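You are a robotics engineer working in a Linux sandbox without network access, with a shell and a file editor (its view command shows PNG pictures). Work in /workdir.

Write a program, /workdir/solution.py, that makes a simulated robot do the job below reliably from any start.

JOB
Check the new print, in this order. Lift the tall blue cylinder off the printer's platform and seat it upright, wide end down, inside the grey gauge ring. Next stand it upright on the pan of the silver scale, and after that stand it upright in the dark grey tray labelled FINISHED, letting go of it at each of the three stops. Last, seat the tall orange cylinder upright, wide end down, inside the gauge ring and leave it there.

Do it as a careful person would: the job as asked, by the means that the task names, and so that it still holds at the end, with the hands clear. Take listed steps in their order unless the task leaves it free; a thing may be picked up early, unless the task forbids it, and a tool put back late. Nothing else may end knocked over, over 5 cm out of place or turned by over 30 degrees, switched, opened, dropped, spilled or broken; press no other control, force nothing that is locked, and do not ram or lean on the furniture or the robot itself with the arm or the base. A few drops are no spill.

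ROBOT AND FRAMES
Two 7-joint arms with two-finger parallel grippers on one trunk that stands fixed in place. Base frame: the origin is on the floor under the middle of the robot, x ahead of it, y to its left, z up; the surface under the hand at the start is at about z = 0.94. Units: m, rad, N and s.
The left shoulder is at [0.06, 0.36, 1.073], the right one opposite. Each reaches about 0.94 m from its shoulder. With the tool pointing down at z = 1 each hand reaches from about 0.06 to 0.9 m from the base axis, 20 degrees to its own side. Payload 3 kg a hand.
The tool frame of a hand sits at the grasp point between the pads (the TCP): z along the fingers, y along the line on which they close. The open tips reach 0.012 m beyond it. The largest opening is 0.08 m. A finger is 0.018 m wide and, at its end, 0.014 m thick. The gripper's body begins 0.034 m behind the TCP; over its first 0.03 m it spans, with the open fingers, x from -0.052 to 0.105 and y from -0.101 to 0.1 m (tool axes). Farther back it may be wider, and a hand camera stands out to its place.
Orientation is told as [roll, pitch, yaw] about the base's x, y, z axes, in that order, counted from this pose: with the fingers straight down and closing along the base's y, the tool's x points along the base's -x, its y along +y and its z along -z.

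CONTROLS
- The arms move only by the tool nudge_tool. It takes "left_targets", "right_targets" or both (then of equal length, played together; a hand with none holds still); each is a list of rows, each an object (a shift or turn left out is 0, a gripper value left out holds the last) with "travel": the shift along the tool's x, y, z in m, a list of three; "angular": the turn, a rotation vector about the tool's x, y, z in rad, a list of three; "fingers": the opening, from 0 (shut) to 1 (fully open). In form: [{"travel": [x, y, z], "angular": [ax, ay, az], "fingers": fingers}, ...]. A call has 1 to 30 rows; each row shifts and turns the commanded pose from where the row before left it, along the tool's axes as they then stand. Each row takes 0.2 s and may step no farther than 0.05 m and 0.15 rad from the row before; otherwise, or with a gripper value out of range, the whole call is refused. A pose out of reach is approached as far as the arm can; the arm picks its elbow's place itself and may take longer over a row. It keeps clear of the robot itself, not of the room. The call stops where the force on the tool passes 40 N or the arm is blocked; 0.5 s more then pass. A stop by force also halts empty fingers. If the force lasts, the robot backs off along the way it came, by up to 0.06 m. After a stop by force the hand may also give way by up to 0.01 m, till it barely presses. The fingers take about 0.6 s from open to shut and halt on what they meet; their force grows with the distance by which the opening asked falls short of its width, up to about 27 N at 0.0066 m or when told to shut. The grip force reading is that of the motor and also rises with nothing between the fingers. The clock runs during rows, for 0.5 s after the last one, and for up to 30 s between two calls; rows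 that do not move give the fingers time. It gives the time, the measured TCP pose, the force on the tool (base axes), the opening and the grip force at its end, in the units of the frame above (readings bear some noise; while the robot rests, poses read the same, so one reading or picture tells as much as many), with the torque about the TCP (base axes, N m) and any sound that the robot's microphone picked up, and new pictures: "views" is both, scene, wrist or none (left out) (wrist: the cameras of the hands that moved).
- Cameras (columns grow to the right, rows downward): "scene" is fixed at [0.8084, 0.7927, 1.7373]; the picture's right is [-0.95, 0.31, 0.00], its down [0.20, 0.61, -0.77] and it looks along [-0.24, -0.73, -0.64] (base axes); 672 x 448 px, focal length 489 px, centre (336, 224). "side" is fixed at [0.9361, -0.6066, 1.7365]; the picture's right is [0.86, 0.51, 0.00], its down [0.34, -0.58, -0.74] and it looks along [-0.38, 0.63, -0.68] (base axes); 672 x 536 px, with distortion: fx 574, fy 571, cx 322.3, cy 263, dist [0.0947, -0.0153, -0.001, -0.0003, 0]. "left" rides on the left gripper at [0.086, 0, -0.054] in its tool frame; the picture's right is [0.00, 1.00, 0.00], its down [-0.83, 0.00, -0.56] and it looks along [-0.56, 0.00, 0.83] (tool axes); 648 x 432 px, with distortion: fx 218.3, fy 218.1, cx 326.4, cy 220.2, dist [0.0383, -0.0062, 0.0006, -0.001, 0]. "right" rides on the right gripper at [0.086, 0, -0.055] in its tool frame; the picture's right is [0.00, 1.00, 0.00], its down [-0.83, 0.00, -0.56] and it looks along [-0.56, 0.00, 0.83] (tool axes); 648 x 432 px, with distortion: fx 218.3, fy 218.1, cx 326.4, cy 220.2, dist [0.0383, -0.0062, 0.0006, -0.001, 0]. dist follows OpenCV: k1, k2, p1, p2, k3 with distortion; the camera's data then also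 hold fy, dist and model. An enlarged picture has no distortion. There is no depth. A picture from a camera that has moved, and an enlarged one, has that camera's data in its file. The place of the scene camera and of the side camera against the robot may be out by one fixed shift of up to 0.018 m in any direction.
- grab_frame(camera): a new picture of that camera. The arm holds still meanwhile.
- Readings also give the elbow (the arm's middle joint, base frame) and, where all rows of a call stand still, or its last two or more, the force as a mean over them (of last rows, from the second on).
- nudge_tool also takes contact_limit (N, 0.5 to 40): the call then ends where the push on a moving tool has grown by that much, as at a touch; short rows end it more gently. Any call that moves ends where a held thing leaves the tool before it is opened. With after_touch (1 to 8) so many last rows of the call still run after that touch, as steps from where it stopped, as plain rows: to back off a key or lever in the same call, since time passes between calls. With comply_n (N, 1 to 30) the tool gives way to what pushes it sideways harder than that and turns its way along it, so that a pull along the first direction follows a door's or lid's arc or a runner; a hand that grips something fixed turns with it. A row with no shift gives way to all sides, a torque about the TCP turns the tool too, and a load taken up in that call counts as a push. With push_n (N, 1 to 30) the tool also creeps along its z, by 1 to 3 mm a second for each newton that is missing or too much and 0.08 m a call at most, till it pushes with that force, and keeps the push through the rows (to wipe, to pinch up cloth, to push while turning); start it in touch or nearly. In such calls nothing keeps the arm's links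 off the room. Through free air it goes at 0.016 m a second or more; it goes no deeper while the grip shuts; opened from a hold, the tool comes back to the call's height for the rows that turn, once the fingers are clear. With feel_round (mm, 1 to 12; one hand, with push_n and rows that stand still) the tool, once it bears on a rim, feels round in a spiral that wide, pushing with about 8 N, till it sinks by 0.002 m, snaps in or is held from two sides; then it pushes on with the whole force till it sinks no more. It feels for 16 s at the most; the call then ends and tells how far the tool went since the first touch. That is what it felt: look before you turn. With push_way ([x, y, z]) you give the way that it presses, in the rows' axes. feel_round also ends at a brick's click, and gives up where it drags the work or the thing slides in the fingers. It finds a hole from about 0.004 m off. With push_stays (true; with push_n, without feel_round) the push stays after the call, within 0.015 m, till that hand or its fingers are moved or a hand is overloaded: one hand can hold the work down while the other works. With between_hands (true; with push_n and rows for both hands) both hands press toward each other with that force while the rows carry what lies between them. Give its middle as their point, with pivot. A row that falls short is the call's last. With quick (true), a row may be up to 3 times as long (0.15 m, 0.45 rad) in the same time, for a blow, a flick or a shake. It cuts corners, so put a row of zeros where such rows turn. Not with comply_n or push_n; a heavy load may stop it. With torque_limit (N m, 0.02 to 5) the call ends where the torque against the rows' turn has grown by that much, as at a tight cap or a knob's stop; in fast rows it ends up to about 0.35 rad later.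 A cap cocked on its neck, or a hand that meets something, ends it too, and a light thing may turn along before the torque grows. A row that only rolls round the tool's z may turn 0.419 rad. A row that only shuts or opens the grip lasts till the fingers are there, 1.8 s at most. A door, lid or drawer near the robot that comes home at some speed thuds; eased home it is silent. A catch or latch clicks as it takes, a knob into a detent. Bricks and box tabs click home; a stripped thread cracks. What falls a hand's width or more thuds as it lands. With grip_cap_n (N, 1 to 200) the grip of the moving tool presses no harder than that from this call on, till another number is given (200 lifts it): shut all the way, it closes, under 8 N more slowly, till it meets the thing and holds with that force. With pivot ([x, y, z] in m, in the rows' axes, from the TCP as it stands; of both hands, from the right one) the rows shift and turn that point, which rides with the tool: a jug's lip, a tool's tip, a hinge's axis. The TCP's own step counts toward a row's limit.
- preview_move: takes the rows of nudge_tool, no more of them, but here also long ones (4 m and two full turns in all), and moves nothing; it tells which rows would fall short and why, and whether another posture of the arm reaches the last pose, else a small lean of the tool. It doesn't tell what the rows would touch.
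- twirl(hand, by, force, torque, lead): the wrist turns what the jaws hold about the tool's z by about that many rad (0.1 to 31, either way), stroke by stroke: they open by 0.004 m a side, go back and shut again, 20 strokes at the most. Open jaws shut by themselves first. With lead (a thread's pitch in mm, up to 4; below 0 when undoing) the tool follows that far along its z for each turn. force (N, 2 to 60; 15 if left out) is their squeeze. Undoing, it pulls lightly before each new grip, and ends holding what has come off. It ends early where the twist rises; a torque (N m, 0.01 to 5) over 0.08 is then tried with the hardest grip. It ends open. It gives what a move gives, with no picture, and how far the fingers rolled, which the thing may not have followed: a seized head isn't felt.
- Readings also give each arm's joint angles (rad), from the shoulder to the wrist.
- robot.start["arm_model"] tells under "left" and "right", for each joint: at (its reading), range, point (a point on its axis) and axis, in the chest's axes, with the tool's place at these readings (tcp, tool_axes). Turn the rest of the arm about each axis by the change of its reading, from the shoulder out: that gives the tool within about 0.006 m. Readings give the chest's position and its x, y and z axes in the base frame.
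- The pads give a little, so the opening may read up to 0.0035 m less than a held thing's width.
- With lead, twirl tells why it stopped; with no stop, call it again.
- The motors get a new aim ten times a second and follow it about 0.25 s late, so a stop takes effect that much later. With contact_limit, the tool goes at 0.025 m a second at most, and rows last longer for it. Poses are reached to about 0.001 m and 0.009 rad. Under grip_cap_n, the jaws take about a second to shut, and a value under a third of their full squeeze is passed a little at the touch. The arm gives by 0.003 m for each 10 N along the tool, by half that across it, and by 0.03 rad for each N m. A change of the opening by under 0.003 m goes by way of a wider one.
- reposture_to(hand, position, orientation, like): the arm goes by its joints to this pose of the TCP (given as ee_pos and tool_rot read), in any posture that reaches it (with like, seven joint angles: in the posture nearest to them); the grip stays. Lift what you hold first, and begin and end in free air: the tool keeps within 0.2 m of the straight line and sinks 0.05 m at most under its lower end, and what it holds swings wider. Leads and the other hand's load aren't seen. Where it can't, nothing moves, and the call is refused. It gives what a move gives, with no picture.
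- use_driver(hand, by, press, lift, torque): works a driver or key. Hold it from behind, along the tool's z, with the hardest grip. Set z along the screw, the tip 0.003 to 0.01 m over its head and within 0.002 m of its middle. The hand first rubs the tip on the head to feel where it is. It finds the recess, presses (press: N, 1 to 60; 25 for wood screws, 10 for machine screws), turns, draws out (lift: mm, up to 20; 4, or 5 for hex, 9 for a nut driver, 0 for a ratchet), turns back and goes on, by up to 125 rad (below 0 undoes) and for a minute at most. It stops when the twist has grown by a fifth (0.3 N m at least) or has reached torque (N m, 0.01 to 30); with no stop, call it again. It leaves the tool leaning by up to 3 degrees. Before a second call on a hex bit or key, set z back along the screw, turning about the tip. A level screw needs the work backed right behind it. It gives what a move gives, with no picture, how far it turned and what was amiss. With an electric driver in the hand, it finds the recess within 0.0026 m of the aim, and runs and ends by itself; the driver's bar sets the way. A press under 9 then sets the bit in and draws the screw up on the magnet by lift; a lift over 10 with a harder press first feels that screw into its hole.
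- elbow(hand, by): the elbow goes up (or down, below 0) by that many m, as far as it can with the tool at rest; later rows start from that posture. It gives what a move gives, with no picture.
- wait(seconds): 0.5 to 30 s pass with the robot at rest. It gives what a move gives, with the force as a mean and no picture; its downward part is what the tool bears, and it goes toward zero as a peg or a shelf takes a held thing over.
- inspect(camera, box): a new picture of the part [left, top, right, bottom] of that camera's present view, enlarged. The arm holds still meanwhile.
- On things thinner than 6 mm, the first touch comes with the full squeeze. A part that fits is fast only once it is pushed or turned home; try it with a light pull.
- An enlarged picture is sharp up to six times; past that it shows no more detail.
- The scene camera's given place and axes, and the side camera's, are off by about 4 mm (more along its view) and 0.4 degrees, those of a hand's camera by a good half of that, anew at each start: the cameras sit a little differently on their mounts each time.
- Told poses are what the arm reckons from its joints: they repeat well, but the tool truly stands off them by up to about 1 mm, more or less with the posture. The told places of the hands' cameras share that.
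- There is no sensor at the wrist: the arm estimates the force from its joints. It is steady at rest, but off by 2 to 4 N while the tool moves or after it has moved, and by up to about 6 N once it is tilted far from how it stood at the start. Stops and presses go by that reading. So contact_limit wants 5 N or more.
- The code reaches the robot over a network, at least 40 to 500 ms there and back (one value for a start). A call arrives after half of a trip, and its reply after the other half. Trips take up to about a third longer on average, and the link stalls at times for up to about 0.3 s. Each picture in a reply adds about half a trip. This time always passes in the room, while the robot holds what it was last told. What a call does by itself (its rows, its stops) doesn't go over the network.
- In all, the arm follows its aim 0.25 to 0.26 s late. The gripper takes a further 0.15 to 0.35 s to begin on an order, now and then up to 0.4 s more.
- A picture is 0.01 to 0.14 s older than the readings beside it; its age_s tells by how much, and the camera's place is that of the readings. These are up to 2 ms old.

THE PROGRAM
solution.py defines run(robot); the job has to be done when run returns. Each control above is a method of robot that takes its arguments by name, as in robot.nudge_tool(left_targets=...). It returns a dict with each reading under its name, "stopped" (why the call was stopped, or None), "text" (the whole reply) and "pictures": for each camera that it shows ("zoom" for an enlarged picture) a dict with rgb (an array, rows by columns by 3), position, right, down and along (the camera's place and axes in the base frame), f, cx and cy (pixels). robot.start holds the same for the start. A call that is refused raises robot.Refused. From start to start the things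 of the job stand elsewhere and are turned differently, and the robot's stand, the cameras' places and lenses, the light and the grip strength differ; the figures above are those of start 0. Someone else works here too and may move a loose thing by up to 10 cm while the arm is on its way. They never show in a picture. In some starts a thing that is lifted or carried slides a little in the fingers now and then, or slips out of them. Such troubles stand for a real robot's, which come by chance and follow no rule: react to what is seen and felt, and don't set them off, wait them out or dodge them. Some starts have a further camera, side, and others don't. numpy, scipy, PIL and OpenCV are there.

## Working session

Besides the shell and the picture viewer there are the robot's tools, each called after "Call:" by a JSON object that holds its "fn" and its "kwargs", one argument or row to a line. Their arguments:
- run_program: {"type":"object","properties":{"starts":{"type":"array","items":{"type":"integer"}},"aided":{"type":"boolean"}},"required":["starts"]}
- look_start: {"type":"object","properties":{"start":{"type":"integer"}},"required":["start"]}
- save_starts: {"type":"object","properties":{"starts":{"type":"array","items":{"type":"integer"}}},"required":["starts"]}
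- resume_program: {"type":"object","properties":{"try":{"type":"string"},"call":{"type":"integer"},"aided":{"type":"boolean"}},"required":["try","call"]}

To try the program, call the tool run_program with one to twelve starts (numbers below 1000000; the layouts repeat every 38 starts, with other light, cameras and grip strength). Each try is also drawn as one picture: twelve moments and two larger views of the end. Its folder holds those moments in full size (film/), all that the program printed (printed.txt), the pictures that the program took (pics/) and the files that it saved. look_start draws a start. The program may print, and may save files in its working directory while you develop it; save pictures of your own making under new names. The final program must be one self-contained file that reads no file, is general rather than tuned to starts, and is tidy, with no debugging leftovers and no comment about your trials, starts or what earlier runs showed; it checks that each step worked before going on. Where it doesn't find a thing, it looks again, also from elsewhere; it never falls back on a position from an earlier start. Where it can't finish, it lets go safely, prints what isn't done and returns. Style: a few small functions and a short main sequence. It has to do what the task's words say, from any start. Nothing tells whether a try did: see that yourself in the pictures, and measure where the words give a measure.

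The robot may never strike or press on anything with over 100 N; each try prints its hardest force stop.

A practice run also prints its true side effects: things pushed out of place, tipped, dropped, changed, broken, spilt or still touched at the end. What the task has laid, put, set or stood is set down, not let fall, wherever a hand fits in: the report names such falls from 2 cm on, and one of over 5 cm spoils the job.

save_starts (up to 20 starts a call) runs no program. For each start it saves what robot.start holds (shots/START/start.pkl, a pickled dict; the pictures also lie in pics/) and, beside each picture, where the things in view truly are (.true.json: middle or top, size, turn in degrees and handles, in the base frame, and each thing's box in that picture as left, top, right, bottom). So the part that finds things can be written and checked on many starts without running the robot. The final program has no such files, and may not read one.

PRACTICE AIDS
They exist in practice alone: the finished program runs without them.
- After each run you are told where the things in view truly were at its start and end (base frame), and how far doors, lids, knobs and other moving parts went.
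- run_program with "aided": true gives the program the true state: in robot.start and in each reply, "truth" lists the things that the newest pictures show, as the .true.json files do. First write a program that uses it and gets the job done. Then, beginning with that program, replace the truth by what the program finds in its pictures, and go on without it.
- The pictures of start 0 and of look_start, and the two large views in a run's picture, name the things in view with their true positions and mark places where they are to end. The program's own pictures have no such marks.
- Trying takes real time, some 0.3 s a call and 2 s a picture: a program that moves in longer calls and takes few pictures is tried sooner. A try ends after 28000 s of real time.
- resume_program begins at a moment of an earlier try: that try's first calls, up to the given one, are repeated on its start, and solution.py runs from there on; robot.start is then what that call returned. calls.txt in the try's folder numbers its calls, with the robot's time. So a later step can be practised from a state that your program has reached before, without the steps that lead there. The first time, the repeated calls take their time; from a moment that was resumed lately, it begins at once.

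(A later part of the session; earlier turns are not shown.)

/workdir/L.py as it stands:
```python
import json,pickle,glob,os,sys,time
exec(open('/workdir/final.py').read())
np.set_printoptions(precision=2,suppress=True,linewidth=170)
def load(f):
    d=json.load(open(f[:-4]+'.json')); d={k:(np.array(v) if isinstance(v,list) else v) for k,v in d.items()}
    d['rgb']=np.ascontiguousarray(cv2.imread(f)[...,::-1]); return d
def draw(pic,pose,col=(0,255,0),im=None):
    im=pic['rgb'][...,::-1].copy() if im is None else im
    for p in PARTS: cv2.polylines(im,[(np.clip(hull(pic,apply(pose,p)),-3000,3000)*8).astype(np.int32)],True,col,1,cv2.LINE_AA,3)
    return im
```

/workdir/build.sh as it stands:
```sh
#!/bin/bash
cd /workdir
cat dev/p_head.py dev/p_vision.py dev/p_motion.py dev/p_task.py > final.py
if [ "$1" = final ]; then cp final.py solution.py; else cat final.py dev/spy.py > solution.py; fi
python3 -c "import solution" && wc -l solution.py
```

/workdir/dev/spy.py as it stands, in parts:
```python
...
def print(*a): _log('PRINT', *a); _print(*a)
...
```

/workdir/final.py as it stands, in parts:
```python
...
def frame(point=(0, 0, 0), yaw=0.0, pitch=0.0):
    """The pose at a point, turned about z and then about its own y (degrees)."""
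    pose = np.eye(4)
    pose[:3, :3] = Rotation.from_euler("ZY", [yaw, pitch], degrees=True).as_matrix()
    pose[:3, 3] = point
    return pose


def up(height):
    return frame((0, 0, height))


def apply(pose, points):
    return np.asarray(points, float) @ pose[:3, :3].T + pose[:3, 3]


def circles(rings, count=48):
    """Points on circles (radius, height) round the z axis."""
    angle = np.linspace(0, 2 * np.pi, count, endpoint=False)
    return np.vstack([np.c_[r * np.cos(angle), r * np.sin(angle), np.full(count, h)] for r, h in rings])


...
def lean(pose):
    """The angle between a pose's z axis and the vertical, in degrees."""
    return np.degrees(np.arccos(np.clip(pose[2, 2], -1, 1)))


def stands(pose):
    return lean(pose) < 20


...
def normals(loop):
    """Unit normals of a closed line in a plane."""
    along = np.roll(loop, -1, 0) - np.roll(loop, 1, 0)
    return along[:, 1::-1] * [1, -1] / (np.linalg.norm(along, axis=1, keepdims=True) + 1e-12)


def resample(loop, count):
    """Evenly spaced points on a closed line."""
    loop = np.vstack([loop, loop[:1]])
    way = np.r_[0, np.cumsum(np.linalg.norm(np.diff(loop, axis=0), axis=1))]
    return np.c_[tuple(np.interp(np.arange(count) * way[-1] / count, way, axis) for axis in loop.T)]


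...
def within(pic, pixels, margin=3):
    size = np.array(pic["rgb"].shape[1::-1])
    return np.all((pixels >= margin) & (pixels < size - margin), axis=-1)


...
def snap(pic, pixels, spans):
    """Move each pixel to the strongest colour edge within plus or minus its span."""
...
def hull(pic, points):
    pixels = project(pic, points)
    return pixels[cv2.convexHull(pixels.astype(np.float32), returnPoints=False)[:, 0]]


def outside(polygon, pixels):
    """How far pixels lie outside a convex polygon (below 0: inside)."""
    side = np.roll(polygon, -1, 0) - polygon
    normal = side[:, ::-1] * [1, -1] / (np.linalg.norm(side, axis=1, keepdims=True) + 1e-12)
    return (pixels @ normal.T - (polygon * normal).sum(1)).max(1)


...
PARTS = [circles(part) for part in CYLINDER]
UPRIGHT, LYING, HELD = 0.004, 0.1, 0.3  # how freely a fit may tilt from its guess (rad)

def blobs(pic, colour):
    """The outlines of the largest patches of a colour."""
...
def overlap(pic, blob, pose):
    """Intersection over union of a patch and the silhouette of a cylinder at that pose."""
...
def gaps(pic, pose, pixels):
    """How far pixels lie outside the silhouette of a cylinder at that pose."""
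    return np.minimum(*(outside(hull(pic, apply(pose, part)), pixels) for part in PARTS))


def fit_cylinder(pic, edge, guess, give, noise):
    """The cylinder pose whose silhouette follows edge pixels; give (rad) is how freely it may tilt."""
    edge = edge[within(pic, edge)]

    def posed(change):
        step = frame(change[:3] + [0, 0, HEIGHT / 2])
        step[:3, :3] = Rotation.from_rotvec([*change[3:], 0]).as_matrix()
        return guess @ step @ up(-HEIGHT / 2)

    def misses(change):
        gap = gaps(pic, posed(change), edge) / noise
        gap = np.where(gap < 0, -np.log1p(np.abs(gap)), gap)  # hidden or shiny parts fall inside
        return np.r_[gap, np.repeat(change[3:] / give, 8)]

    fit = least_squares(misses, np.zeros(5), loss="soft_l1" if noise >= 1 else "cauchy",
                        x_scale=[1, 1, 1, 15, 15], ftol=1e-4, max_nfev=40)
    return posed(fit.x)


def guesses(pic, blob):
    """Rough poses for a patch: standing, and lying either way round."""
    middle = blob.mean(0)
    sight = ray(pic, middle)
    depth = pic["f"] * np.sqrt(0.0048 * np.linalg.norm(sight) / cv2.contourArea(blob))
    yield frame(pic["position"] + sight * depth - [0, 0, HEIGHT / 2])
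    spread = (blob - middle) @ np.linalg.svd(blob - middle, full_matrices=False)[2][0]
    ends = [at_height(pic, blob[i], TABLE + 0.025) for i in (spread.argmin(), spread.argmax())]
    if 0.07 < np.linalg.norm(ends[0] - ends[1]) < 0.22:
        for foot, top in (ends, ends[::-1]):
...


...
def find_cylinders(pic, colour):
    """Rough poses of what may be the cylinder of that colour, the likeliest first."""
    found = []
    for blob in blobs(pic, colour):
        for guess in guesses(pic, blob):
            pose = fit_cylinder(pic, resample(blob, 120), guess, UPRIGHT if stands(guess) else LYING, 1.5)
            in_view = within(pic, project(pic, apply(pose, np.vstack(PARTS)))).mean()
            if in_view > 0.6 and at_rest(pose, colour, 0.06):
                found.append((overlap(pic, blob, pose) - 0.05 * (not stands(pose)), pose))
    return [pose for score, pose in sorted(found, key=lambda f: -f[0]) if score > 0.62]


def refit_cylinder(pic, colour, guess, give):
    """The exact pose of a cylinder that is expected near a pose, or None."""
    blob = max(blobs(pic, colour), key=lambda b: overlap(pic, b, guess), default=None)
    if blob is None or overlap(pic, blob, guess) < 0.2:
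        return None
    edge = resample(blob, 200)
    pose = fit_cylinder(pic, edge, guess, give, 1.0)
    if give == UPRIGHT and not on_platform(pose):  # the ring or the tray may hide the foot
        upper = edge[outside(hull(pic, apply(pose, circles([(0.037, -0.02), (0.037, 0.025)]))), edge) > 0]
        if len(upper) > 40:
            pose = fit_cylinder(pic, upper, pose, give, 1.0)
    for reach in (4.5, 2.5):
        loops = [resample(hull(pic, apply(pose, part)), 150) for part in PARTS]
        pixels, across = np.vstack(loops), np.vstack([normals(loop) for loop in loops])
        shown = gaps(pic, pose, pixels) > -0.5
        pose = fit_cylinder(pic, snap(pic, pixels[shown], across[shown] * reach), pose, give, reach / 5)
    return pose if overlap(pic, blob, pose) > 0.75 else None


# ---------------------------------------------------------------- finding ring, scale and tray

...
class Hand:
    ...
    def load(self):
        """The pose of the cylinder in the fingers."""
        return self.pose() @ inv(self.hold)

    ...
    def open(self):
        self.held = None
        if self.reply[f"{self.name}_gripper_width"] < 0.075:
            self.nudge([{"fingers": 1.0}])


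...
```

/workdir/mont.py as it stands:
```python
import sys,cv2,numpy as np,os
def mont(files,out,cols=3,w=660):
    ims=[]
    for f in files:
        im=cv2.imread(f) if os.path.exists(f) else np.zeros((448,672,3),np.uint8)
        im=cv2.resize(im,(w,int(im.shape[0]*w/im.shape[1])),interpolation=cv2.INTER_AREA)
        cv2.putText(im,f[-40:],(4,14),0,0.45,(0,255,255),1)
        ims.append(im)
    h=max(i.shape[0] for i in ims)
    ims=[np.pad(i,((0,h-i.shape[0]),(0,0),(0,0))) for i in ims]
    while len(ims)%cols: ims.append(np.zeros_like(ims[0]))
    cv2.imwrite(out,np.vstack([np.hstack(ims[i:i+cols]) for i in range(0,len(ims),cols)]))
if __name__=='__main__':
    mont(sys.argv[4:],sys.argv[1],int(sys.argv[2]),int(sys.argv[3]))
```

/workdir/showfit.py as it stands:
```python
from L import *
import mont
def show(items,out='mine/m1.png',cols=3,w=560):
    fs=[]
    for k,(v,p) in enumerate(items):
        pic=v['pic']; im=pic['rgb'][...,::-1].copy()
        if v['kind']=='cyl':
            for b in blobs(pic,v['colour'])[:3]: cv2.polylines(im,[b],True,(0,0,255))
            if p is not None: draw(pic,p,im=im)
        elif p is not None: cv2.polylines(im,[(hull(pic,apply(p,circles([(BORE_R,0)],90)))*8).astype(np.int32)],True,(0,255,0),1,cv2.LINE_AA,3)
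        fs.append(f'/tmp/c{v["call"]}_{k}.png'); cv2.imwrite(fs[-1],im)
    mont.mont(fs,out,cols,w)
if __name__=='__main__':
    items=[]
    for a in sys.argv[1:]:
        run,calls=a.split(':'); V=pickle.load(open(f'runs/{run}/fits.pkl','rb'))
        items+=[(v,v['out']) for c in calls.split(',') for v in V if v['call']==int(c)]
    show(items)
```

View /workdir/mine/m1.png

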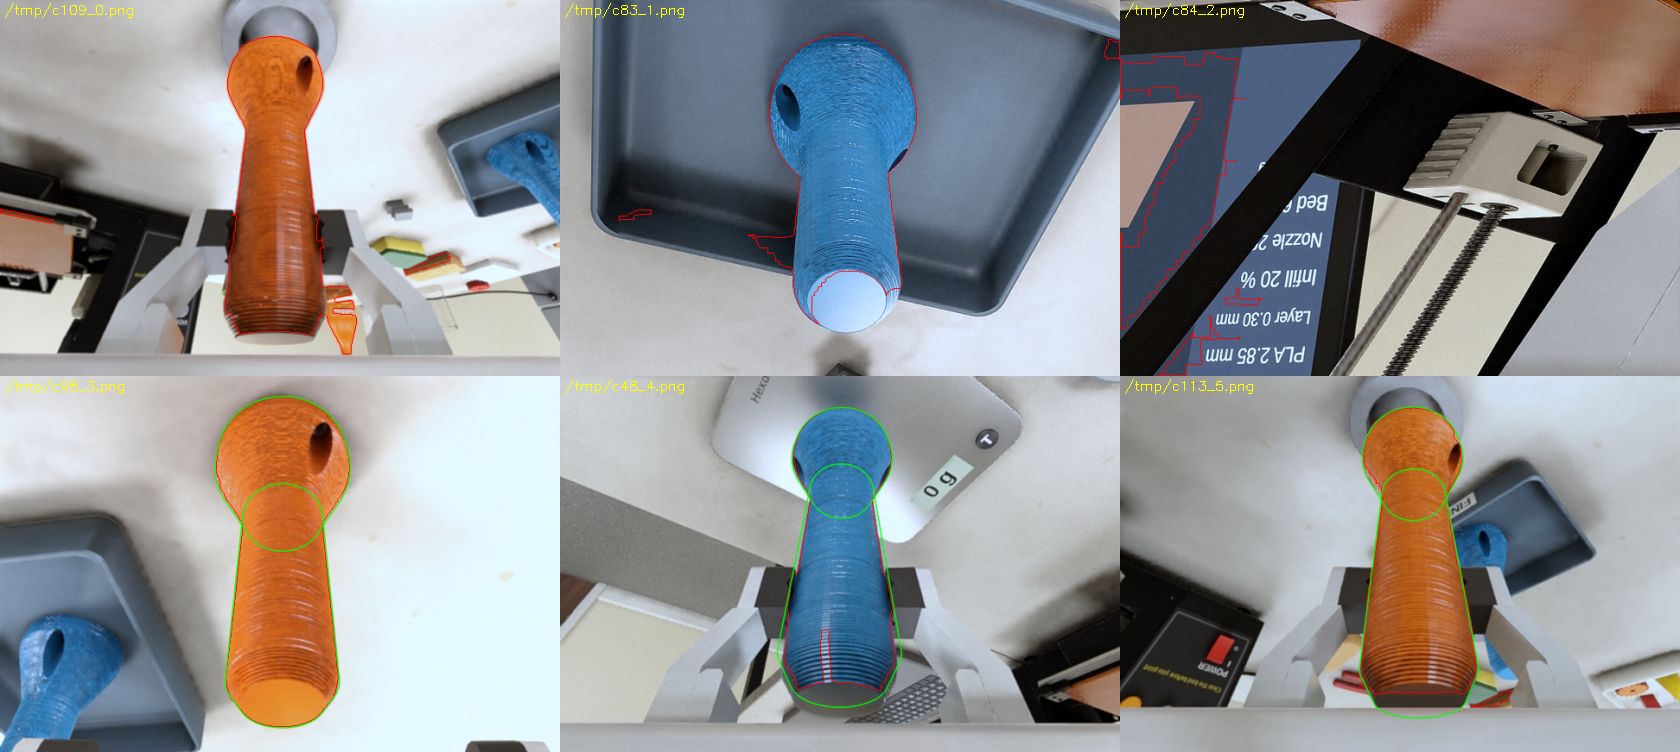

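```bash
cd /workdir && python3 - <<'E'
s=open('dev/p_vision.py').read()
old=s[s.index('def fit_cylinder'):s.index('def guesses')]
s=s.replace(old,'''def fit_cylinder(pic, edge, guess, give, loss):
    """The cylinder pose whose silhouette follows edge pixels; loss turns gaps into residuals."""
    edge = edge[within(pic, edge)]

    def posed(change):
        step = frame(change[:3] + [0, 0, HEIGHT / 2])
        step[:3, :3] = Rotation.from_rotvec([*change[3:], 0]).as_matrix()
        return guess @ step @ up(-HEIGHT / 2)

    fit = least_squares(lambda c: np.r_[loss(gaps(pic, posed(c), edge)), 25 * c[3:] / give], np.zeros(5),
                        x_scale=[1, 1, 1, 15, 15], ftol=1e-3, max_nfev=30)
    return posed(fit.x)


def mild(gap):
    """A loss that grows in proportion to large gaps."""
    return gap / (1 + gap * gap) ** 0.25


def strict(gap):
    """A loss that all but ignores large gaps."""
    return np.sign(gap) * np.sqrt(np.log1p(gap * gap))


def enclosing(gap):
    """A loss that forgives pixels inside the silhouette, where parts are hidden or shiny."""
    return np.where(gap < 0, strict(gap), mild(gap))


''')
s=s.replace("UPRIGHT if stands(guess) else LYING, 1.5)","UPRIGHT if stands(guess) else LYING, mild)")
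old=s[s.index('def refit_cylinder'):s.index('# ---------------------------------------------------------------- finding ring')]
s=s.replace(old,'''def off_foot(pic, pose, pixels):
    """Which pixels lie clear of the place where a ring or a tray's wall may hide the foot."""
    return outside(hull(pic, apply(pose, circles([(0.036, -0.015), (0.036, 0.022)]))), pixels) > 0


def polish(pic, pose, give):
    """Fit a cylinder to the picture's edges near its silhouette; gives the share that agrees, and the pose."""
    for reach in (8, 4, 4):
        loops = [resample(hull(pic, apply(pose, part)), 150) for part in PARTS]
        pixels, across = np.vstack(loops), np.vstack([normals(loop) for loop in loops])
        shown = (gaps(pic, pose, pixels) > -0.5) & within(pic, pixels)
        if shown.sum() < 60:
            return 0, pose
        edge = snap(pic, pixels[shown], across[shown] * reach)
        pose = fit_cylinder(pic, edge, pose, give, strict)
    counts = np.where(off_foot(pic, pose, edge) | (give != UPRIGHT), 1, 0.25)
    return np.average(np.abs(gaps(pic, pose, edge)) < 1, weights=counts), pose


def refit_cylinder(pic, colour, guess, give):
    """The exact pose of a cylinder that is expected near a pose, or None."""
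    blob = max(blobs(pic, colour), key=lambda b: overlap(pic, b, guess), default=None)
    if blob is None or overlap(pic, blob, guess) < 0.2:
        return None
    edge = resample(blob, 200)
    starts = [fit_cylinder(pic, edge, guess, give, loss) for loss in (strict, mild, enclosing)]
    upper = edge[off_foot(pic, starts[0], edge)]
    if give == UPRIGHT and len(upper) > 30:
        starts += [fit_cylinder(pic, upper, guess, give, loss) for loss in (strict, enclosing)]
    support, pose = max((polish(pic, start, give) for start in starts), key=lambda fit: fit[0])
    return pose if support > 0.5 and overlap(pic, blob, pose) > 0.65 else None


''')
s=s.replace("UPRIGHT, LYING, HELD = 0.004, 0.1, 0.3","UPRIGHT, LYING, HELD = 0.02, 0.5, 2.0").replace("how freely a fit may tilt from its guess (rad)","how freely a fit may tilt from its guess")
open('dev/p_vision.py','w').write(s)
E
./build.sh; cat > refit.py <<'E'
from L import *
from showfit import show
np.set_printoptions(precision=1,suppress=True)
src=open('final.py').read(); src=src[src.index('def refit_cylinder'):src.index('# ---------------------------------------------------------------- finding ring')]
src=src.replace("    support, pose = max((polish(pic, start, give) for start in starts), key=lambda fit: fit[0])","    P=[polish(pic, start, give) for start in starts]; support,pose=max(P,key=lambda f:f[0]); INFO[:]=[[round(p[0]*100) for p in P],round(overlap(pic,blob,pose),2)]"); INFO=[]; exec(src)
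def err(v,p):
    if p is None: return None
    if 'cyl' not in v['truth']: return p[:3,3]*1e3,lean(p),'?'
    c=apply(p,[0,0,.069]); t=min(v['truth']['cyl'],key=lambda t:np.linalg.norm(c-t['centre'])); return (c-t['centre'])*1e3,lean(p),t['tilt']
items=[]; quiet='-q' in sys.argv
for run in sys.argv[1:]:
    if run=='-q': continue
    run,_,calls=run.partition(':')
    for v in pickle.load(open(f'runs/{run}/fits.pkl','rb')):
        if v['kind']!='cyl' or (calls and str(v['call']) not in calls.split(',')): continue
        a=v['args'][0]; give=UPRIGHT if a<.03 else HELD if a in(.3,2.) else LYING; INFO[:]=[]; t=time.time()
        p=refit_cylinder(v['pic'],v['colour'],v['guess'],give); items.append((v,p)); e=err(v,p)
        odd=e is None or np.linalg.norm(e[0])>8 or (e[2]!='?' and abs(e[1]-e[2])>1.2) or max(INFO[0])<62
        if odd or not quiet: print(run,v['call'],v['colour'][0],{UPRIGHT:'U',HELD:'H',LYING:'L'}[give],None if e is None else f'{e[0]} {e[1]:.1f}/{e[2]}',*INFO,'%.1fs'%(time.time()-t),flush=True)
print(len(items),'fits')
if len(items)<=12: show(items)
E
export OMP_NUM_THREADS=1; python3 refit.py 013_start0 011_start0:22,42 > e_a.txt & python3 refit.py 013_start3 011_start3:28,33,38 > e_b.txt; wait; cat e_a.txt e_b.txt | cut -d' ' -f2-
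```

```text
805 solution.py
2 b U [-2.5 -3.  -2.4] 0.1/0 [98, 98, 98, 98, 98] 0.96 1.3s
3 o U [-1.6  1.  -0.1] 0.4/0 [95, 95, 95, 95, 95] 0.94 1.2s
9 b U [-1.8 -2.6 -1. ] 0.1/0 [91, 91, 91, 91, 90] 0.95 1.2s
12 b U [-1.9 -3.  -1.4] 0.2/0 [91, 91, 91, 43, 45] 0.92 1.0s
23 b H [-1.2 -2.6 -1. ] 0.8/1 [83, 82, 82] 0.84 1.0s
29 b U [-0.5 -1.3 -1.3] 0.2/0 [41, 44, 61, 75, 75] 0.83 1.2s
32 b U [ 1.4  3.9 -3.6] 0.3/0 [44, 45, 61, 85, 85] 0.87 1.2s
34 o U [ 1.  -1.1  0.9] 0.2/0 [92, 92, 92, 92, 92] 0.89 1.1s
38 b U [-1.7 -1.8 -0.6] 0.1/0 [73, 73, 51, 73, 73] 0.82 1.1s
41 b U [-0.7 -1.5 -1. ] 0.2/0 [85, 84, 84, 85, 85] 0.86 1.3s
50 b H [-0.5 -2.4 -2.1] 0.4/0 [74, 74, 74] 0.93 0.7s
56 b U [-1.9 -2.4 -0.5] 0.3/0 [90, 89, 90, 90, 90] 0.93 1.2s
59 b U [-1.9 -0.5 -0.5] 0.4/0 [94, 92, 94, 93, 93] 0.97 1.1s
61 o U [ 1.  -1.2  0.9] 0.2/0 [92, 91, 92, 92, 92] 0.89 1.1s
65 b U [ 0.6 -1.7  2.2] 0.1/0 [92, 92, 92, 93, 92] 0.87 1.1s
68 b U [ 0.9 -1.8  2.4] 0.2/0 [92, 92, 92, 92, 92] 0.9 1.1s
77 b H [1.1 0.4 2.2] 0.2/0 [88, 89, 88] 0.91 0.9s
83 b U [ 1.1 -0.9  1.9] 0.2/0 [87, 87, 88, 55, 31] 0.84 1.2s
84 b U None [50, 49, 43, 48, 49] 0.42 1.2s
86 b U [-0.3  1.3 -0.3] 0.3/0 [97, 97, 97, 97, 97] 0.97 1.0s
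89 b U [-0.4  1.2 -0.2] 0.3/0 [96, 96, 96, 96, 96] 0.97 1.0s
91 o U [ 1.3 -1.1  1.3] 0.2/0 [92, 93, 92, 93, 92] 0.89 0.9s
95 o U [-1.2 -2.6 -0.9] 0.3/0 [95, 95, 95, 93, 94] 0.98 0.9s
98 o U [-0.7 -2.5 -0.7] 0.3/0 [94, 94, 94, 94, 94] 0.98 0.9s
109 o H [-0.4 -1.8 -0.4] 0.7/0 [72, 82, 46] 0.87 0.7s
22 b H [-1.1 -2.5 -0.8] 0.6/0 [84, 32, 84] 0.85 0.7s
42 b H [-1.3 -2.1 -0.7] 6.3/7 [81, 82, 82] 0.86 0.7s
fits
2 b U [ 3.   3.8 -3.2] 0.1/0 [95, 95, 95, 95, 95] 0.95 1.0s
3 o U [ 2.4  5.7 -4.6] 0.1/0 [90, 92, 91, 93, 93] 0.98 0.9s
8 b U [ 3.5  4.5 -0.4] 0.0/0 [94, 94, 94, 94, 94] 0.97 1.0s
11 b U [ 3.7  4.7 -0.3] 0.1/0 [96, 96, 96, 44, 47] 0.94 0.9s
22 b H [-1.8  6.8 -0.6] 1.6/1 [81, 75, 80] 0.87 0.7s
28 b U [-2.9  4.6  0.6] 0.1/0 [70, 47, 69, 78, 77] 0.81 1.0s
31 b U [ 2.4  5.4 -2.9] 0.1/0 [43, 43, 84, 84, 84] 0.86 1.0s
32 o U [ 2.   6.8 -4.4] 0.1/0 [90, 89, 92, 92, 92] 0.93 1.2s
36 b U [-1.6  0.1  0. ] 0.1/0 [75, 75, 76, 78, 77] 0.95 1.2s
39 b U [-1.9  0.  -0. ] 0.2/0 [76, 74, 75, 75, 75] 0.94 1.0s
48 b H [-2.  -0.2 -0.4] 0.3/0 [85, 46, 84] 0.84 0.8s
54 b U [-2.3  0.  -0.4] 0.1/0 [98, 97, 98, 97, 97] 0.98 0.9s
57 b U [ 1.8  5.7 -4.7] 0.0/0 [93, 95, 95, 94, 93] 0.98 1.0s
58 b L None [26, 23, 31] 0.82 0.6s
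59 o U [ 2.   6.9 -4.4] 0.1/0 [90, 89, 90, 90, 90] 0.94 0.9s
63 b U [ 2.2  3.6 -4.6] 0.1/0 [98, 98, 98, 98, 98] 0.99 0.9s
68 b U [ 0.9  5.1 -3.7] 0.1/0 [97, 97, 97, 97, 97] 0.98 0.9s
71 b U [ 1.   4.8 -3.3] 0.1/0 [98, 95, 97, 97, 97] 0.88 0.9s
81 b H [-0.4  5.4 -4.1] 0.7/1 [74, 83, 83] 0.91 0.7s
87 b U [-0.5  5.6 -3. ] 0.2/0 [90, 88, 88, 89, 41] 0.91 1.0s
90 b U [-2.4 -2.9 -0.6] 0.0/0 [93, 92, 93, 93, 93] 0.96 1.1s
93 o U [ 2.3  7.1 -3.9] 0.1/0 [92, 92, 92, 93, 93] 0.93 1.1s
95 b U [-2.5 -2.8 -0.5] 0.0/0 [93, 93, 93, 93, 93] 0.97 1.0s
99 o U [-1.4  6.  -4.2] 0.1/0 [93, 93, 93, 93, 93] 0.9 0.8s
102 o U [-1.2  5.4 -4. ] 0.1/0 [90, 90, 90, 92, 91] 0.95 0.6s
113 o H [-1.1  5.5 -5.3] 0.4/0 [58, 82, 79] 0.91 0.6s
119 o U [-0.5  5.4 -5.5] 0.5/0 [61, 63, 45, 58, 58] 0.92 1.0s
28 b U [-2.1  5.8  0.1] 0.1/0 [49, 16, 83, 83, 84] 0.85 1.2s
33 b U [ 2.5  5.8 -2.8] 0.0/0 [43, 45, 84, 85, 84] 0.86 1.2s
38 b U [-0.6  5.3 -2.9] 0.6/0 [67, 65, 67, 67, 66] 0.96 1.3s
fits
```

```bash
cd /workdir && cat build.sh && wc -l dev/*.py && cat dev/p_head.py dev/p_motion.py
```

```text
#!/bin/bash
cd /workdir
cat dev/p_head.py dev/p_vision.py dev/p_motion.py dev/p_task.py > final.py
if [ "$1" = final ]; then cp final.py solution.py; else cat final.py dev/spy.py > solution.py; fi
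python3 -c "import solution" && wc -l solution.py
   30 dev/e1.py
   25 dev/e2.py
   21 dev/e3.py
   24 dev/e4.py
   65 dev/lib0.py
   29 dev/p_head.py
   78 dev/p_motion.py
  282 dev/p_task.py
  355 dev/p_vision.py
   61 dev/spy.py
  970 total
"""Check a print: blue cylinder to gauge ring, scale and tray, then orange cylinder to the ring.

Things are found by fitting their known shapes to the pictures. A pose is a 4 x 4 matrix in the
base frame. A cylinder's pose lies in the middle of its foot, with z along its axis and x pointing
away from the hand that takes it.
"""
import cv2
import numpy as np
from numpy.linalg import inv
from scipy.ndimage import map_coordinates
from scipy.optimize import least_squares
from scipy.spatial.transform import Rotation

TABLE = 0.94
BENCH = np.array([[0.12, -0.55], [1.10, 0.65]])  # corners of the area that is searched

# The cylinder is two convex parts, each given as circles (radius, height).
FOOT_R, STEM_R, HEIGHT = 0.0316, 0.0161, 0.138
CYLINDER = ([(FOOT_R, 0.0), (FOOT_R, 0.011), (0.0164, 0.0484)],
            [(0.0164, 0.0484), (STEM_R, 0.1315), (0.0118, HEIGHT)])
COLOURS = {"blue": ((97, 108, 20), (110, 255, 255)), "orange": ((4, 125, 45), (16, 255, 255))}  # HSV

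BORE_R, RING_R = 0.032, 0.047
RIM = {"ring": 0.024, "scale": 0.018, "tray": 0.035}  # heights over the table
FLOOR = {"ring": 0.006, "scale": 0.018, "tray": 0.004}
BOXES = {"scale": (0.22, 0.17), "tray": (0.196, 0.136)}
DISPLAY_AT, PAN_AT = 0.086, -0.018  # along the scale, from its middle




# ---------------------------------------------------------------- the hands

# Boxes (low corner, high corner) round fingers, gripper and wrist, and round a cylinder.
HAND_BOXES = np.array([[[-0.01, -0.056, -0.034], [0.01, 0.056, 0.012]],
                       [[-0.052, -0.101, -0.13], [0.105, 0.101, -0.034]],
                       [[-0.07, -0.1, -0.3], [0.15, 0.1, -0.13]]])
CYLINDER_BOX = np.array([[[-FOOT_R, -FOOT_R, 0], [FOOT_R, FOOT_R, HEIGHT]]])


class Setback(Exception):
    """A step didn't work out and has to be begun anew."""


class Hand:
    """One arm with its gripper."""

    def __init__(self, robot, name):
        self.robot, self.name, self.reply = robot, name, robot.start
        self.side = 1 if name == "left" else -1
        self.shoulder = np.add(robot.start["chest position"], robot.start["arm_model"][name]["point"][1])
        self.home = frame((0.4, 0.48 * self.side, 1.35), -10 * self.side, 180)
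        self.held = None  # the colour of the cylinder in the fingers
        self.hold = None  # the tool's pose in that cylinder's frame

    def pose(self):
        pose = frame(self.reply[f"{self.name}_ee_pos"], pitch=180)
        pose[:3, :3] = Rotation.from_euler("xyz", self.reply[f"{self.name}_tool_rot"]).as_matrix() @ pose[:3, :3]
        return pose

    def load(self):
        """The pose of the cylinder in the fingers."""
        return self.pose() @ inv(self.hold)

    def has_stem(self):
        return abs(self.reply[f"{self.name}_gripper_width"] - 2 * STEM_R) < 0.005

    def rows(self, poses, step, turn):
        way = between([self.pose(), *poses], step, turn)
        return [{"travel": s[:3, 3].tolist(), "angular": Rotation.from_matrix(s[:3, :3]).as_rotvec().tolist()}
                for s in (inv(a) @ b for a, b in zip(way, way[1:]))]

    def nudge(self, rows, **options):
        """Play rows; tells whether they were stopped."""
        for first in range(0, len(rows), 30):
            self.reply = self.robot.nudge_tool(**{f"{self.name}_targets": rows[first:first + 30]}, **options)
            if self.held and not self.has_stem():
                colour, self.held = self.held, None
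                raise Setback(f"the {colour} cylinder slipped out of the fingers")
            if self.reply["stopped"]:
                return True
        return False

    def go(self, *poses, step=0.035):
        """Move through free air."""
        stopped = self.nudge(self.rows(poses, step, 0.12))
        if stopped or np.linalg.norm(self.pose()[:3, 3] - poses[-1][:3, 3]) > 0.012:
            raise Setback(f"the {self.name} hand didn't get where it should")

    def feel(self, *poses, step=0.0025):
        """Move slowly; tells whether a touch ended the move."""
        return self.nudge(self.rows(poses, step, 0.03), contact_limit=6)

    def reaches(self, poses):
        reply = self.robot.preview_move(**{f"{self.name}_targets": self.rows(poses, 0.3, 0.8)})
        return "every row is in reach" in reply["text"]

    def open(self):
        self.held = None
        if self.reply[f"{self.name}_gripper_width"] < 0.075:
            self.nudge([{"fingers": 1.0}])


def distance(boxes, pose, points):
    """The least distance of points from boxes that ride with a pose."""
    local = apply(inv(pose), points)[:, None]
    return np.linalg.norm(np.maximum(np.maximum(boxes[:, 0] - local, local - boxes[:, 1]), 0), axis=2).min()
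```

```bash
cd /workdir && cat dev/p_vision.py
```

```text
# ---------------------------------------------------------------- geometry

def frame(point=(0, 0, 0), yaw=0.0, pitch=0.0):
    """The pose at a point, turned about z and then about its own y (degrees)."""
    pose = np.eye(4)
    pose[:3, :3] = Rotation.from_euler("ZY", [yaw, pitch], degrees=True).as_matrix()
    pose[:3, 3] = point
    return pose


def up(height):
    return frame((0, 0, height))


def apply(pose, points):
    return np.asarray(points, float) @ pose[:3, :3].T + pose[:3, 3]


def circles(rings, count=48):
    """Points on circles (radius, height) round the z axis."""
    angle = np.linspace(0, 2 * np.pi, count, endpoint=False)
    return np.vstack([np.c_[r * np.cos(angle), r * np.sin(angle), np.full(count, h)] for r, h in rings])


def bearing(vector):
    return np.degrees(np.arctan2(vector[1], vector[0]))


def lean(pose):
    """The angle between a pose's z axis and the vertical, in degrees."""
    return np.degrees(np.arccos(np.clip(pose[2, 2], -1, 1)))


def stands(pose):
    return lean(pose) < 20


def on_platform(pose):
    return pose[2, 3] > TABLE + 0.07


def apart(a, b):
    """The distance between two poses, as seen from above."""
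    return np.linalg.norm(a[:2, 3] - b[:2, 3])


def between(poses, step, turn):
    """The straight way through poses, in steps of at most that length and angle."""
    way = [poses[0]]
    for a, b in zip(poses, poses[1:]):
        spin = Rotation.from_matrix(a[:3, :3].T @ b[:3, :3]).as_rotvec()
        count = int(max(np.linalg.norm(b[:3, 3] - a[:3, 3]) / step, np.linalg.norm(spin) / turn)) + 1
        for share in np.arange(1, count + 1) / count:
            way.append(frame((1 - share) * a[:3, 3] + share * b[:3, 3]))
            way[-1][:3, :3] = a[:3, :3] @ Rotation.from_rotvec(share * spin).as_matrix()
    return way


def normals(loop):
    """Unit normals of a closed line in a plane."""
    along = np.roll(loop, -1, 0) - np.roll(loop, 1, 0)
    return along[:, 1::-1] * [1, -1] / (np.linalg.norm(along, axis=1, keepdims=True) + 1e-12)


def resample(loop, count):
    """Evenly spaced points on a closed line."""
    loop = np.vstack([loop, loop[:1]])
    way = np.r_[0, np.cumsum(np.linalg.norm(np.diff(loop, axis=0), axis=1))]
    return np.c_[tuple(np.interp(np.arange(count) * way[-1] / count, way, axis) for axis in loop.T)]


# ---------------------------------------------------------------- pictures

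def project(pic, points):
    """The pixels at which points show; points behind the camera land far outside."""
    offset = points - pic["position"]
    depth = np.maximum(offset @ pic["along"], 1e-4)
    x, y = offset @ pic["right"] / depth, offset @ pic["down"] / depth
    k1, k2, p1, p2, k3 = pic.get("dist", np.zeros(5))
    r2 = np.minimum(x * x + y * y, 4.0)
    gain = 1 + r2 * (k1 + r2 * (k2 + r2 * k3))
    u = x * gain + 2 * p1 * np.clip(x * y, -2, 2) + p2 * (r2 + 2 * np.minimum(x * x, 4))
    v = y * gain + 2 * p2 * np.clip(x * y, -2, 2) + p1 * (r2 + 2 * np.minimum(y * y, 4))
    return np.stack([pic["cx"] + pic["f"] * u, pic["cy"] + pic.get("fy", pic["f"]) * v], -1)


def ray(pic, pixel):
    """The line of sight through a pixel, scaled to unit depth (distortion left aside)."""
    x, y = (pixel - np.array([pic["cx"], pic["cy"]])) / pic["f"]
    return pic["along"] + x * pic["right"] + y * pic["down"]


def at_height(pic, pixel, z):
    sight = ray(pic, pixel)
    return pic["position"] + sight * (z - pic["position"][2]) / min(sight[2], -0.01)


def within(pic, pixels, margin=3):
    size = np.array(pic["rgb"].shape[1::-1])
    return np.all((pixels >= margin) & (pixels < size - margin), axis=-1)


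def colour_at(pic, pose, points):
    """The median colour at points given in a thing's frame."""
    pixels = project(pic, apply(pose, points))
    pixels = pixels[within(pic, pixels)].astype(int)
    return np.median(pic["rgb"][pixels[:, 1], pixels[:, 0]], axis=0) + 1 if len(pixels) else np.ones(3)


def colour_gain(pic):
    """The gains for red, green and blue that turn the bench top grey."""
    bench = colour_at(pic, frame((0.5, 0, TABLE)), circles([(r, 0) for r in np.arange(0.03, 0.3, 0.03)]))
    return bench.mean() / bench


def balanced(pic, gain):
    return dict(pic, rgb=np.clip(pic["rgb"] * gain, 0, 255).astype(np.uint8))


def snap(pic, pixels, spans):
    """Move each pixel to the strongest colour edge within plus or minus its span."""
    line = pixels[:, None] + np.linspace(-1, 1, 41)[:, None] * spans[:, None]
    image = cv2.GaussianBlur(pic["rgb"].astype(np.float32), (0, 0), 1)
    colours = np.stack([map_coordinates(image[..., c], line[..., ::-1].T, mode="nearest") for c in range(3)])
    strength = np.linalg.norm(np.gradient(colours, axis=1), axis=0)
    return line[np.arange(len(line)), strength.argmax(0)]


def hull(pic, points):
    pixels = project(pic, points)
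    return pixels[cv2.convexHull(pixels.astype(np.float32), returnPoints=False)[:, 0]]


def outside(polygon, pixels):
    """How far pixels lie outside a convex polygon (below 0: inside)."""
    side = np.roll(polygon, -1, 0) - polygon
    normal = side[:, ::-1] * [1, -1] / (np.linalg.norm(side, axis=1, keepdims=True) + 1e-12)
    return (pixels @ normal.T - (polygon * normal).sum(1)).max(1)


# ---------------------------------------------------------------- finding cylinders

PARTS = [circles(part) for part in CYLINDER]
UPRIGHT, LYING, HELD = 0.02, 0.5, 2.0  # how freely a fit may tilt from its guess


def blobs(pic, colour):
    """The outlines of the largest patches of a colour."""
    hsv = cv2.cvtColor(cv2.GaussianBlur(pic["rgb"], (0, 0), 0.8), cv2.COLOR_RGB2HSV)
    glints = np.ones((2 * int(pic["f"] / 110) + 1,) * 2)
    mask = cv2.morphologyEx(cv2.inRange(hsv, *COLOURS[colour]), cv2.MORPH_CLOSE, glints)
    found, _ = cv2.findContours(mask, cv2.RETR_EXTERNAL, cv2.CHAIN_APPROX_NONE)
    return sorted((c[:, 0] for c in found if cv2.contourArea(c) > 150), key=cv2.contourArea)[::-1][:8]


def overlap(pic, blob, pose):
    """Intersection over union of a patch and the silhouette of a cylinder at that pose."""
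    seen, model = np.zeros((2,) + pic["rgb"].shape[:2], np.uint8)
    cv2.fillPoly(seen, [blob], 1)
    for part in PARTS:
        corners = np.clip(hull(pic, apply(pose, part)), -5000, 5000)
        cv2.fillPoly(model, [corners.round().astype(np.int32)], 1)
    return (seen & model).sum() / (seen | model).sum()


def gaps(pic, pose, pixels):
    """How far pixels lie outside the silhouette of a cylinder at that pose."""
    return np.minimum(*(outside(hull(pic, apply(pose, part)), pixels) for part in PARTS))


def fit_cylinder(pic, edge, guess, give, loss):
    """The cylinder pose whose silhouette follows edge pixels; loss turns gaps into residuals."""
    edge = edge[within(pic, edge)]

    def posed(change):
        step = frame(change[:3] + [0, 0, HEIGHT / 2])
        step[:3, :3] = Rotation.from_rotvec([*change[3:], 0]).as_matrix()
        return guess @ step @ up(-HEIGHT / 2)

    fit = least_squares(lambda c: np.r_[loss(gaps(pic, posed(c), edge)), 25 * c[3:] / give], np.zeros(5),
                        x_scale=[1, 1, 1, 15, 15], ftol=1e-3, max_nfev=30)
    return posed(fit.x)


def mild(gap):
    """A loss that grows in proportion to large gaps."""
    return gap / (1 + gap * gap) ** 0.25


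def strict(gap):
    """A loss that all but ignores large gaps."""
    return np.sign(gap) * np.sqrt(np.log1p(gap * gap))


def enclosing(gap):
    """A loss that forgives pixels inside the silhouette, where parts are hidden or shiny."""
    return np.where(gap < 0, strict(gap), mild(gap))


def guesses(pic, blob):
    """Rough poses for a patch: standing, and lying either way round."""
    middle = blob.mean(0)
    sight = ray(pic, middle)
    depth = pic["f"] * np.sqrt(0.0048 * np.linalg.norm(sight) / cv2.contourArea(blob))
    yield frame(pic["position"] + sight * depth - [0, 0, HEIGHT / 2])
    spread = (blob - middle) @ np.linalg.svd(blob - middle, full_matrices=False)[2][0]
    ends = [at_height(pic, blob[i], TABLE + 0.025) for i in (spread.argmin(), spread.argmax())]
    if 0.07 < np.linalg.norm(ends[0] - ends[1]) < 0.22:
        for foot, top in (ends, ends[::-1]):
            yield frame((foot + top) / 2, bearing(top - foot), 96) @ up(-HEIGHT / 2)


def at_rest(pose, colour, slack):
    """Whether a cylinder can be there: on the bench, or for the blue one on the printer's platform."""
    lowest = apply(pose, np.vstack(PARTS))[:, 2].min() - TABLE
    on_bench = np.all((pose[:2, 3] > BENCH[0]) & (pose[:2, 3] < BENCH[1]))
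    return on_bench and -slack < lowest < slack + (0.12 if colour == "blue" else 0.025)


def find_cylinders(pic, colour):
    """Rough poses of what may be the cylinder of that colour, the likeliest first."""
    found = []
    for blob in blobs(pic, colour):
        for guess in guesses(pic, blob):
            pose = fit_cylinder(pic, resample(blob, 120), guess, UPRIGHT if stands(guess) else LYING, mild)
            in_view = within(pic, project(pic, apply(pose, np.vstack(PARTS)))).mean()
            if in_view > 0.6 and at_rest(pose, colour, 0.06):
                found.append((overlap(pic, blob, pose) - 0.05 * (not stands(pose)), pose))
    return [pose for score, pose in sorted(found, key=lambda f: -f[0]) if score > 0.62]


def off_foot(pic, pose, pixels):
    """Which pixels lie clear of the place where a ring or a tray's wall may hide the foot."""
    return outside(hull(pic, apply(pose, circles([(0.036, -0.015), (0.036, 0.022)]))), pixels) > 0


def polish(pic, pose, give):
    """Fit a cylinder to the picture's edges near its silhouette; gives the share that agrees, and the pose."""
    for reach in (8, 4, 4):
        loops = [resample(hull(pic, apply(pose, part)), 150) for part in PARTS]
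        pixels, across = np.vstack(loops), np.vstack([normals(loop) for loop in loops])
        shown = (gaps(pic, pose, pixels) > -0.5) & within(pic, pixels)
        if shown.sum() < 60:
            return 0, pose
        edge = snap(pic, pixels[shown], across[shown] * reach)
        pose = fit_cylinder(pic, edge, pose, give, strict)
    counts = np.where(off_foot(pic, pose, edge) | (give != UPRIGHT), 1, 0.25)
    return np.average(np.abs(gaps(pic, pose, edge)) < 1, weights=counts), pose


def refit_cylinder(pic, colour, guess, give):
    """The exact pose of a cylinder that is expected near a pose, or None."""
    blob = max(blobs(pic, colour), key=lambda b: overlap(pic, b, guess), default=None)
    if blob is None or overlap(pic, blob, guess) < 0.2:
        return None
    edge = resample(blob, 200)
    starts = [fit_cylinder(pic, edge, guess, give, loss) for loss in (strict, mild, enclosing)]
    upper = edge[off_foot(pic, starts[0], edge)]
    if give == UPRIGHT and len(upper) > 30:
        starts += [fit_cylinder(pic, upper, guess, give, loss) for loss in (strict, enclosing)]
    support, pose = max((polish(pic, start, give) for start in starts), key=lambda fit: fit[0])
    return pose if support > 0.5 and overlap(pic, blob, pose) > 0.65 else None


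# ---------------------------------------------------------------- finding ring, scale and tray

CELL = 0.0025  # size of a pixel in the view from above


def outlines(name):
    """The closed edges on top of a flat thing, round its middle."""
    if name == "ring":
        return [circles([(r, 0)], 60) for r in (BORE_R, RING_R - 0.001)]
    corners = np.array([[1, 1, 0], [-1, 1, 0], [-1, -1, 0], [1, -1, 0], [1, 1, 0]]) * [*BOXES[name], 0] / 2
    return [np.vstack([np.linspace(a, b, 50)[4:-4] for a, b in zip(corners, corners[1:])])]


def edge_map(pic, z):
    """Edges as seen from above at a height: unit vectors at twice their angle, faded where weak."""
    x, y = np.meshgrid(*(np.arange(lo, hi, CELL) for lo, hi in BENCH.T))
    pixels = project(pic, np.dstack([x, y, np.full_like(x, z)])).astype(np.float32)
    view = cv2.remap(np.log(pic["rgb"] + np.float32(20)), pixels, None, cv2.INTER_LINEAR,
                     borderMode=cv2.BORDER_REPLICATE)
    gy, gx = np.gradient(cv2.GaussianBlur(view, (0, 0), 0.8), axis=(0, 1))
    doubled = np.dstack([(gx * gx - gy * gy).mean(2), (2 * gx * gy).mean(2)])
    fade = within(pic, pixels) / ((gx * gx + gy * gy).mean(2) + 0.015 ** 2)
    return (doubled * fade[..., None]).astype(np.float32)


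def matches(edges, name, yaw):
    """For each place, how well the thing's outline, turned by yaw, lies on the edges."""
    loops = [apply(frame(yaw=yaw), loop) for loop in outlines(name)]
    nx, ny = np.vstack([normals(loop) for loop in loops]).T
    cells = (np.vstack(loops)[:, :2] / CELL).round().astype(int)
    half = np.abs(cells).max()
    kernel = np.zeros((2 * half + 1, 2 * half + 1, 2), np.float32)
    np.add.at(kernel, (cells[:, 1] + half, cells[:, 0] + half), np.c_[nx * nx - ny * ny, 2 * nx * ny])
    return sum(cv2.filter2D(edges[..., c], -1, kernel[..., c], borderType=cv2.BORDER_CONSTANT)
               for c in range(2)) / len(cells)


def display_green(pic, pose):
    """How much greener the place of the scale's display is than its pan."""
    patch = circles([(0.004, 0), (0.008, 0)]) * [1, 3, 1]
    r, g, b = colour_at(pic, pose, patch + [DISPLAY_AT, 0, 0]) / colour_at(pic, pose, patch + [0.05, 0, 0])
    return g / np.sqrt(r * b)


def looks_like(pic, name, pose):
    """Whether the colours within an outline suit the thing."""
    face = colour_at(pic, pose, outlines(name)[-1] * 0.85)
    shade = face.mean() / colour_at(pic, pose, circles([(0.15, -RIM[name])])).mean()
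    blueness = face[2] / face[0]
    if name == "ring":
        return 0.85 < blueness < 1.4
    if shade < 0.8 and blueness > 1.22:
        return name == "tray"
    return name == "scale" and shade > 0.45 and display_green(pic, pose) > 1.02


def find_flat(pic, name, last=None):
    """The pose of the top of the ring, scale or tray, or None. Where it was last, it may be part hidden."""
    edges = 0.75 * edge_map(pic, TABLE + RIM[name]) + 0.25 * edge_map(pic, TABLE + 0.003)
    peaks = []
    for yaw in [0] if name == "ring" else range(0, 180, 3):
        score = matches(edges, name, yaw)
        rows, columns = np.nonzero((score > 0.45) & (score == cv2.dilate(score, np.ones((9, 9)))))
        peaks += [(score[r, c], *(BENCH[0] + CELL * np.array([c, r])), yaw) for r, c in zip(rows, columns)]
    for score, x, y, yaw in sorted(peaks, reverse=True):
        both = [frame((x, y, TABLE + RIM[name]), yaw + turn) for turn in (0, 180)]
        if last is not None and apart(both[0], last) < 0.02:
            return max(both, key=lambda p: p[:, 0] @ last[:, 0])
        pose = max(both, key=lambda p: display_green(pic, p))
        in_view = within(pic, project(pic, apply(pose, outlines(name)[-1]))).mean() > 0.85
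        if in_view and score > (0.68 if name == "tray" else 0.6) and looks_like(pic, name, pose):
            return pose
    return None


def refit_ring(pic, guess):
    """The exact pose of the ring's rim from the edge of its bore in an enlarged picture, or None."""
    bore = circles([(BORE_R, -0.0007)], 120)
    centre = guess[:3, 3]
    per_metre = pic["f"] / ((centre - pic["position"]) @ pic["along"])
    for reach, trust in ((0.007, 1.0), (0.004, 0.3), (0.002, 0.0)):
        pixels = project(pic, centre + bore)
        edge = snap(pic, pixels, project(pic, centre + bore * (1 + reach / BORE_R)) - pixels)
        edge = edge[within(pic, edge)]
        if len(edge) < 80:
            return None
        fit = least_squares(lambda c: np.r_[outside(hull(pic, c + bore), edge) / per_metre,
                                            np.full(10, trust * (c[2] - guess[2, 3]))],
                            centre, loss="cauchy", f_scale=reach / 6, gtol=None)
        centre = fit.x
    return frame(centre) if np.mean(np.abs(fit.fun[:-10]) < 0.0003) > 0.6 else None
```

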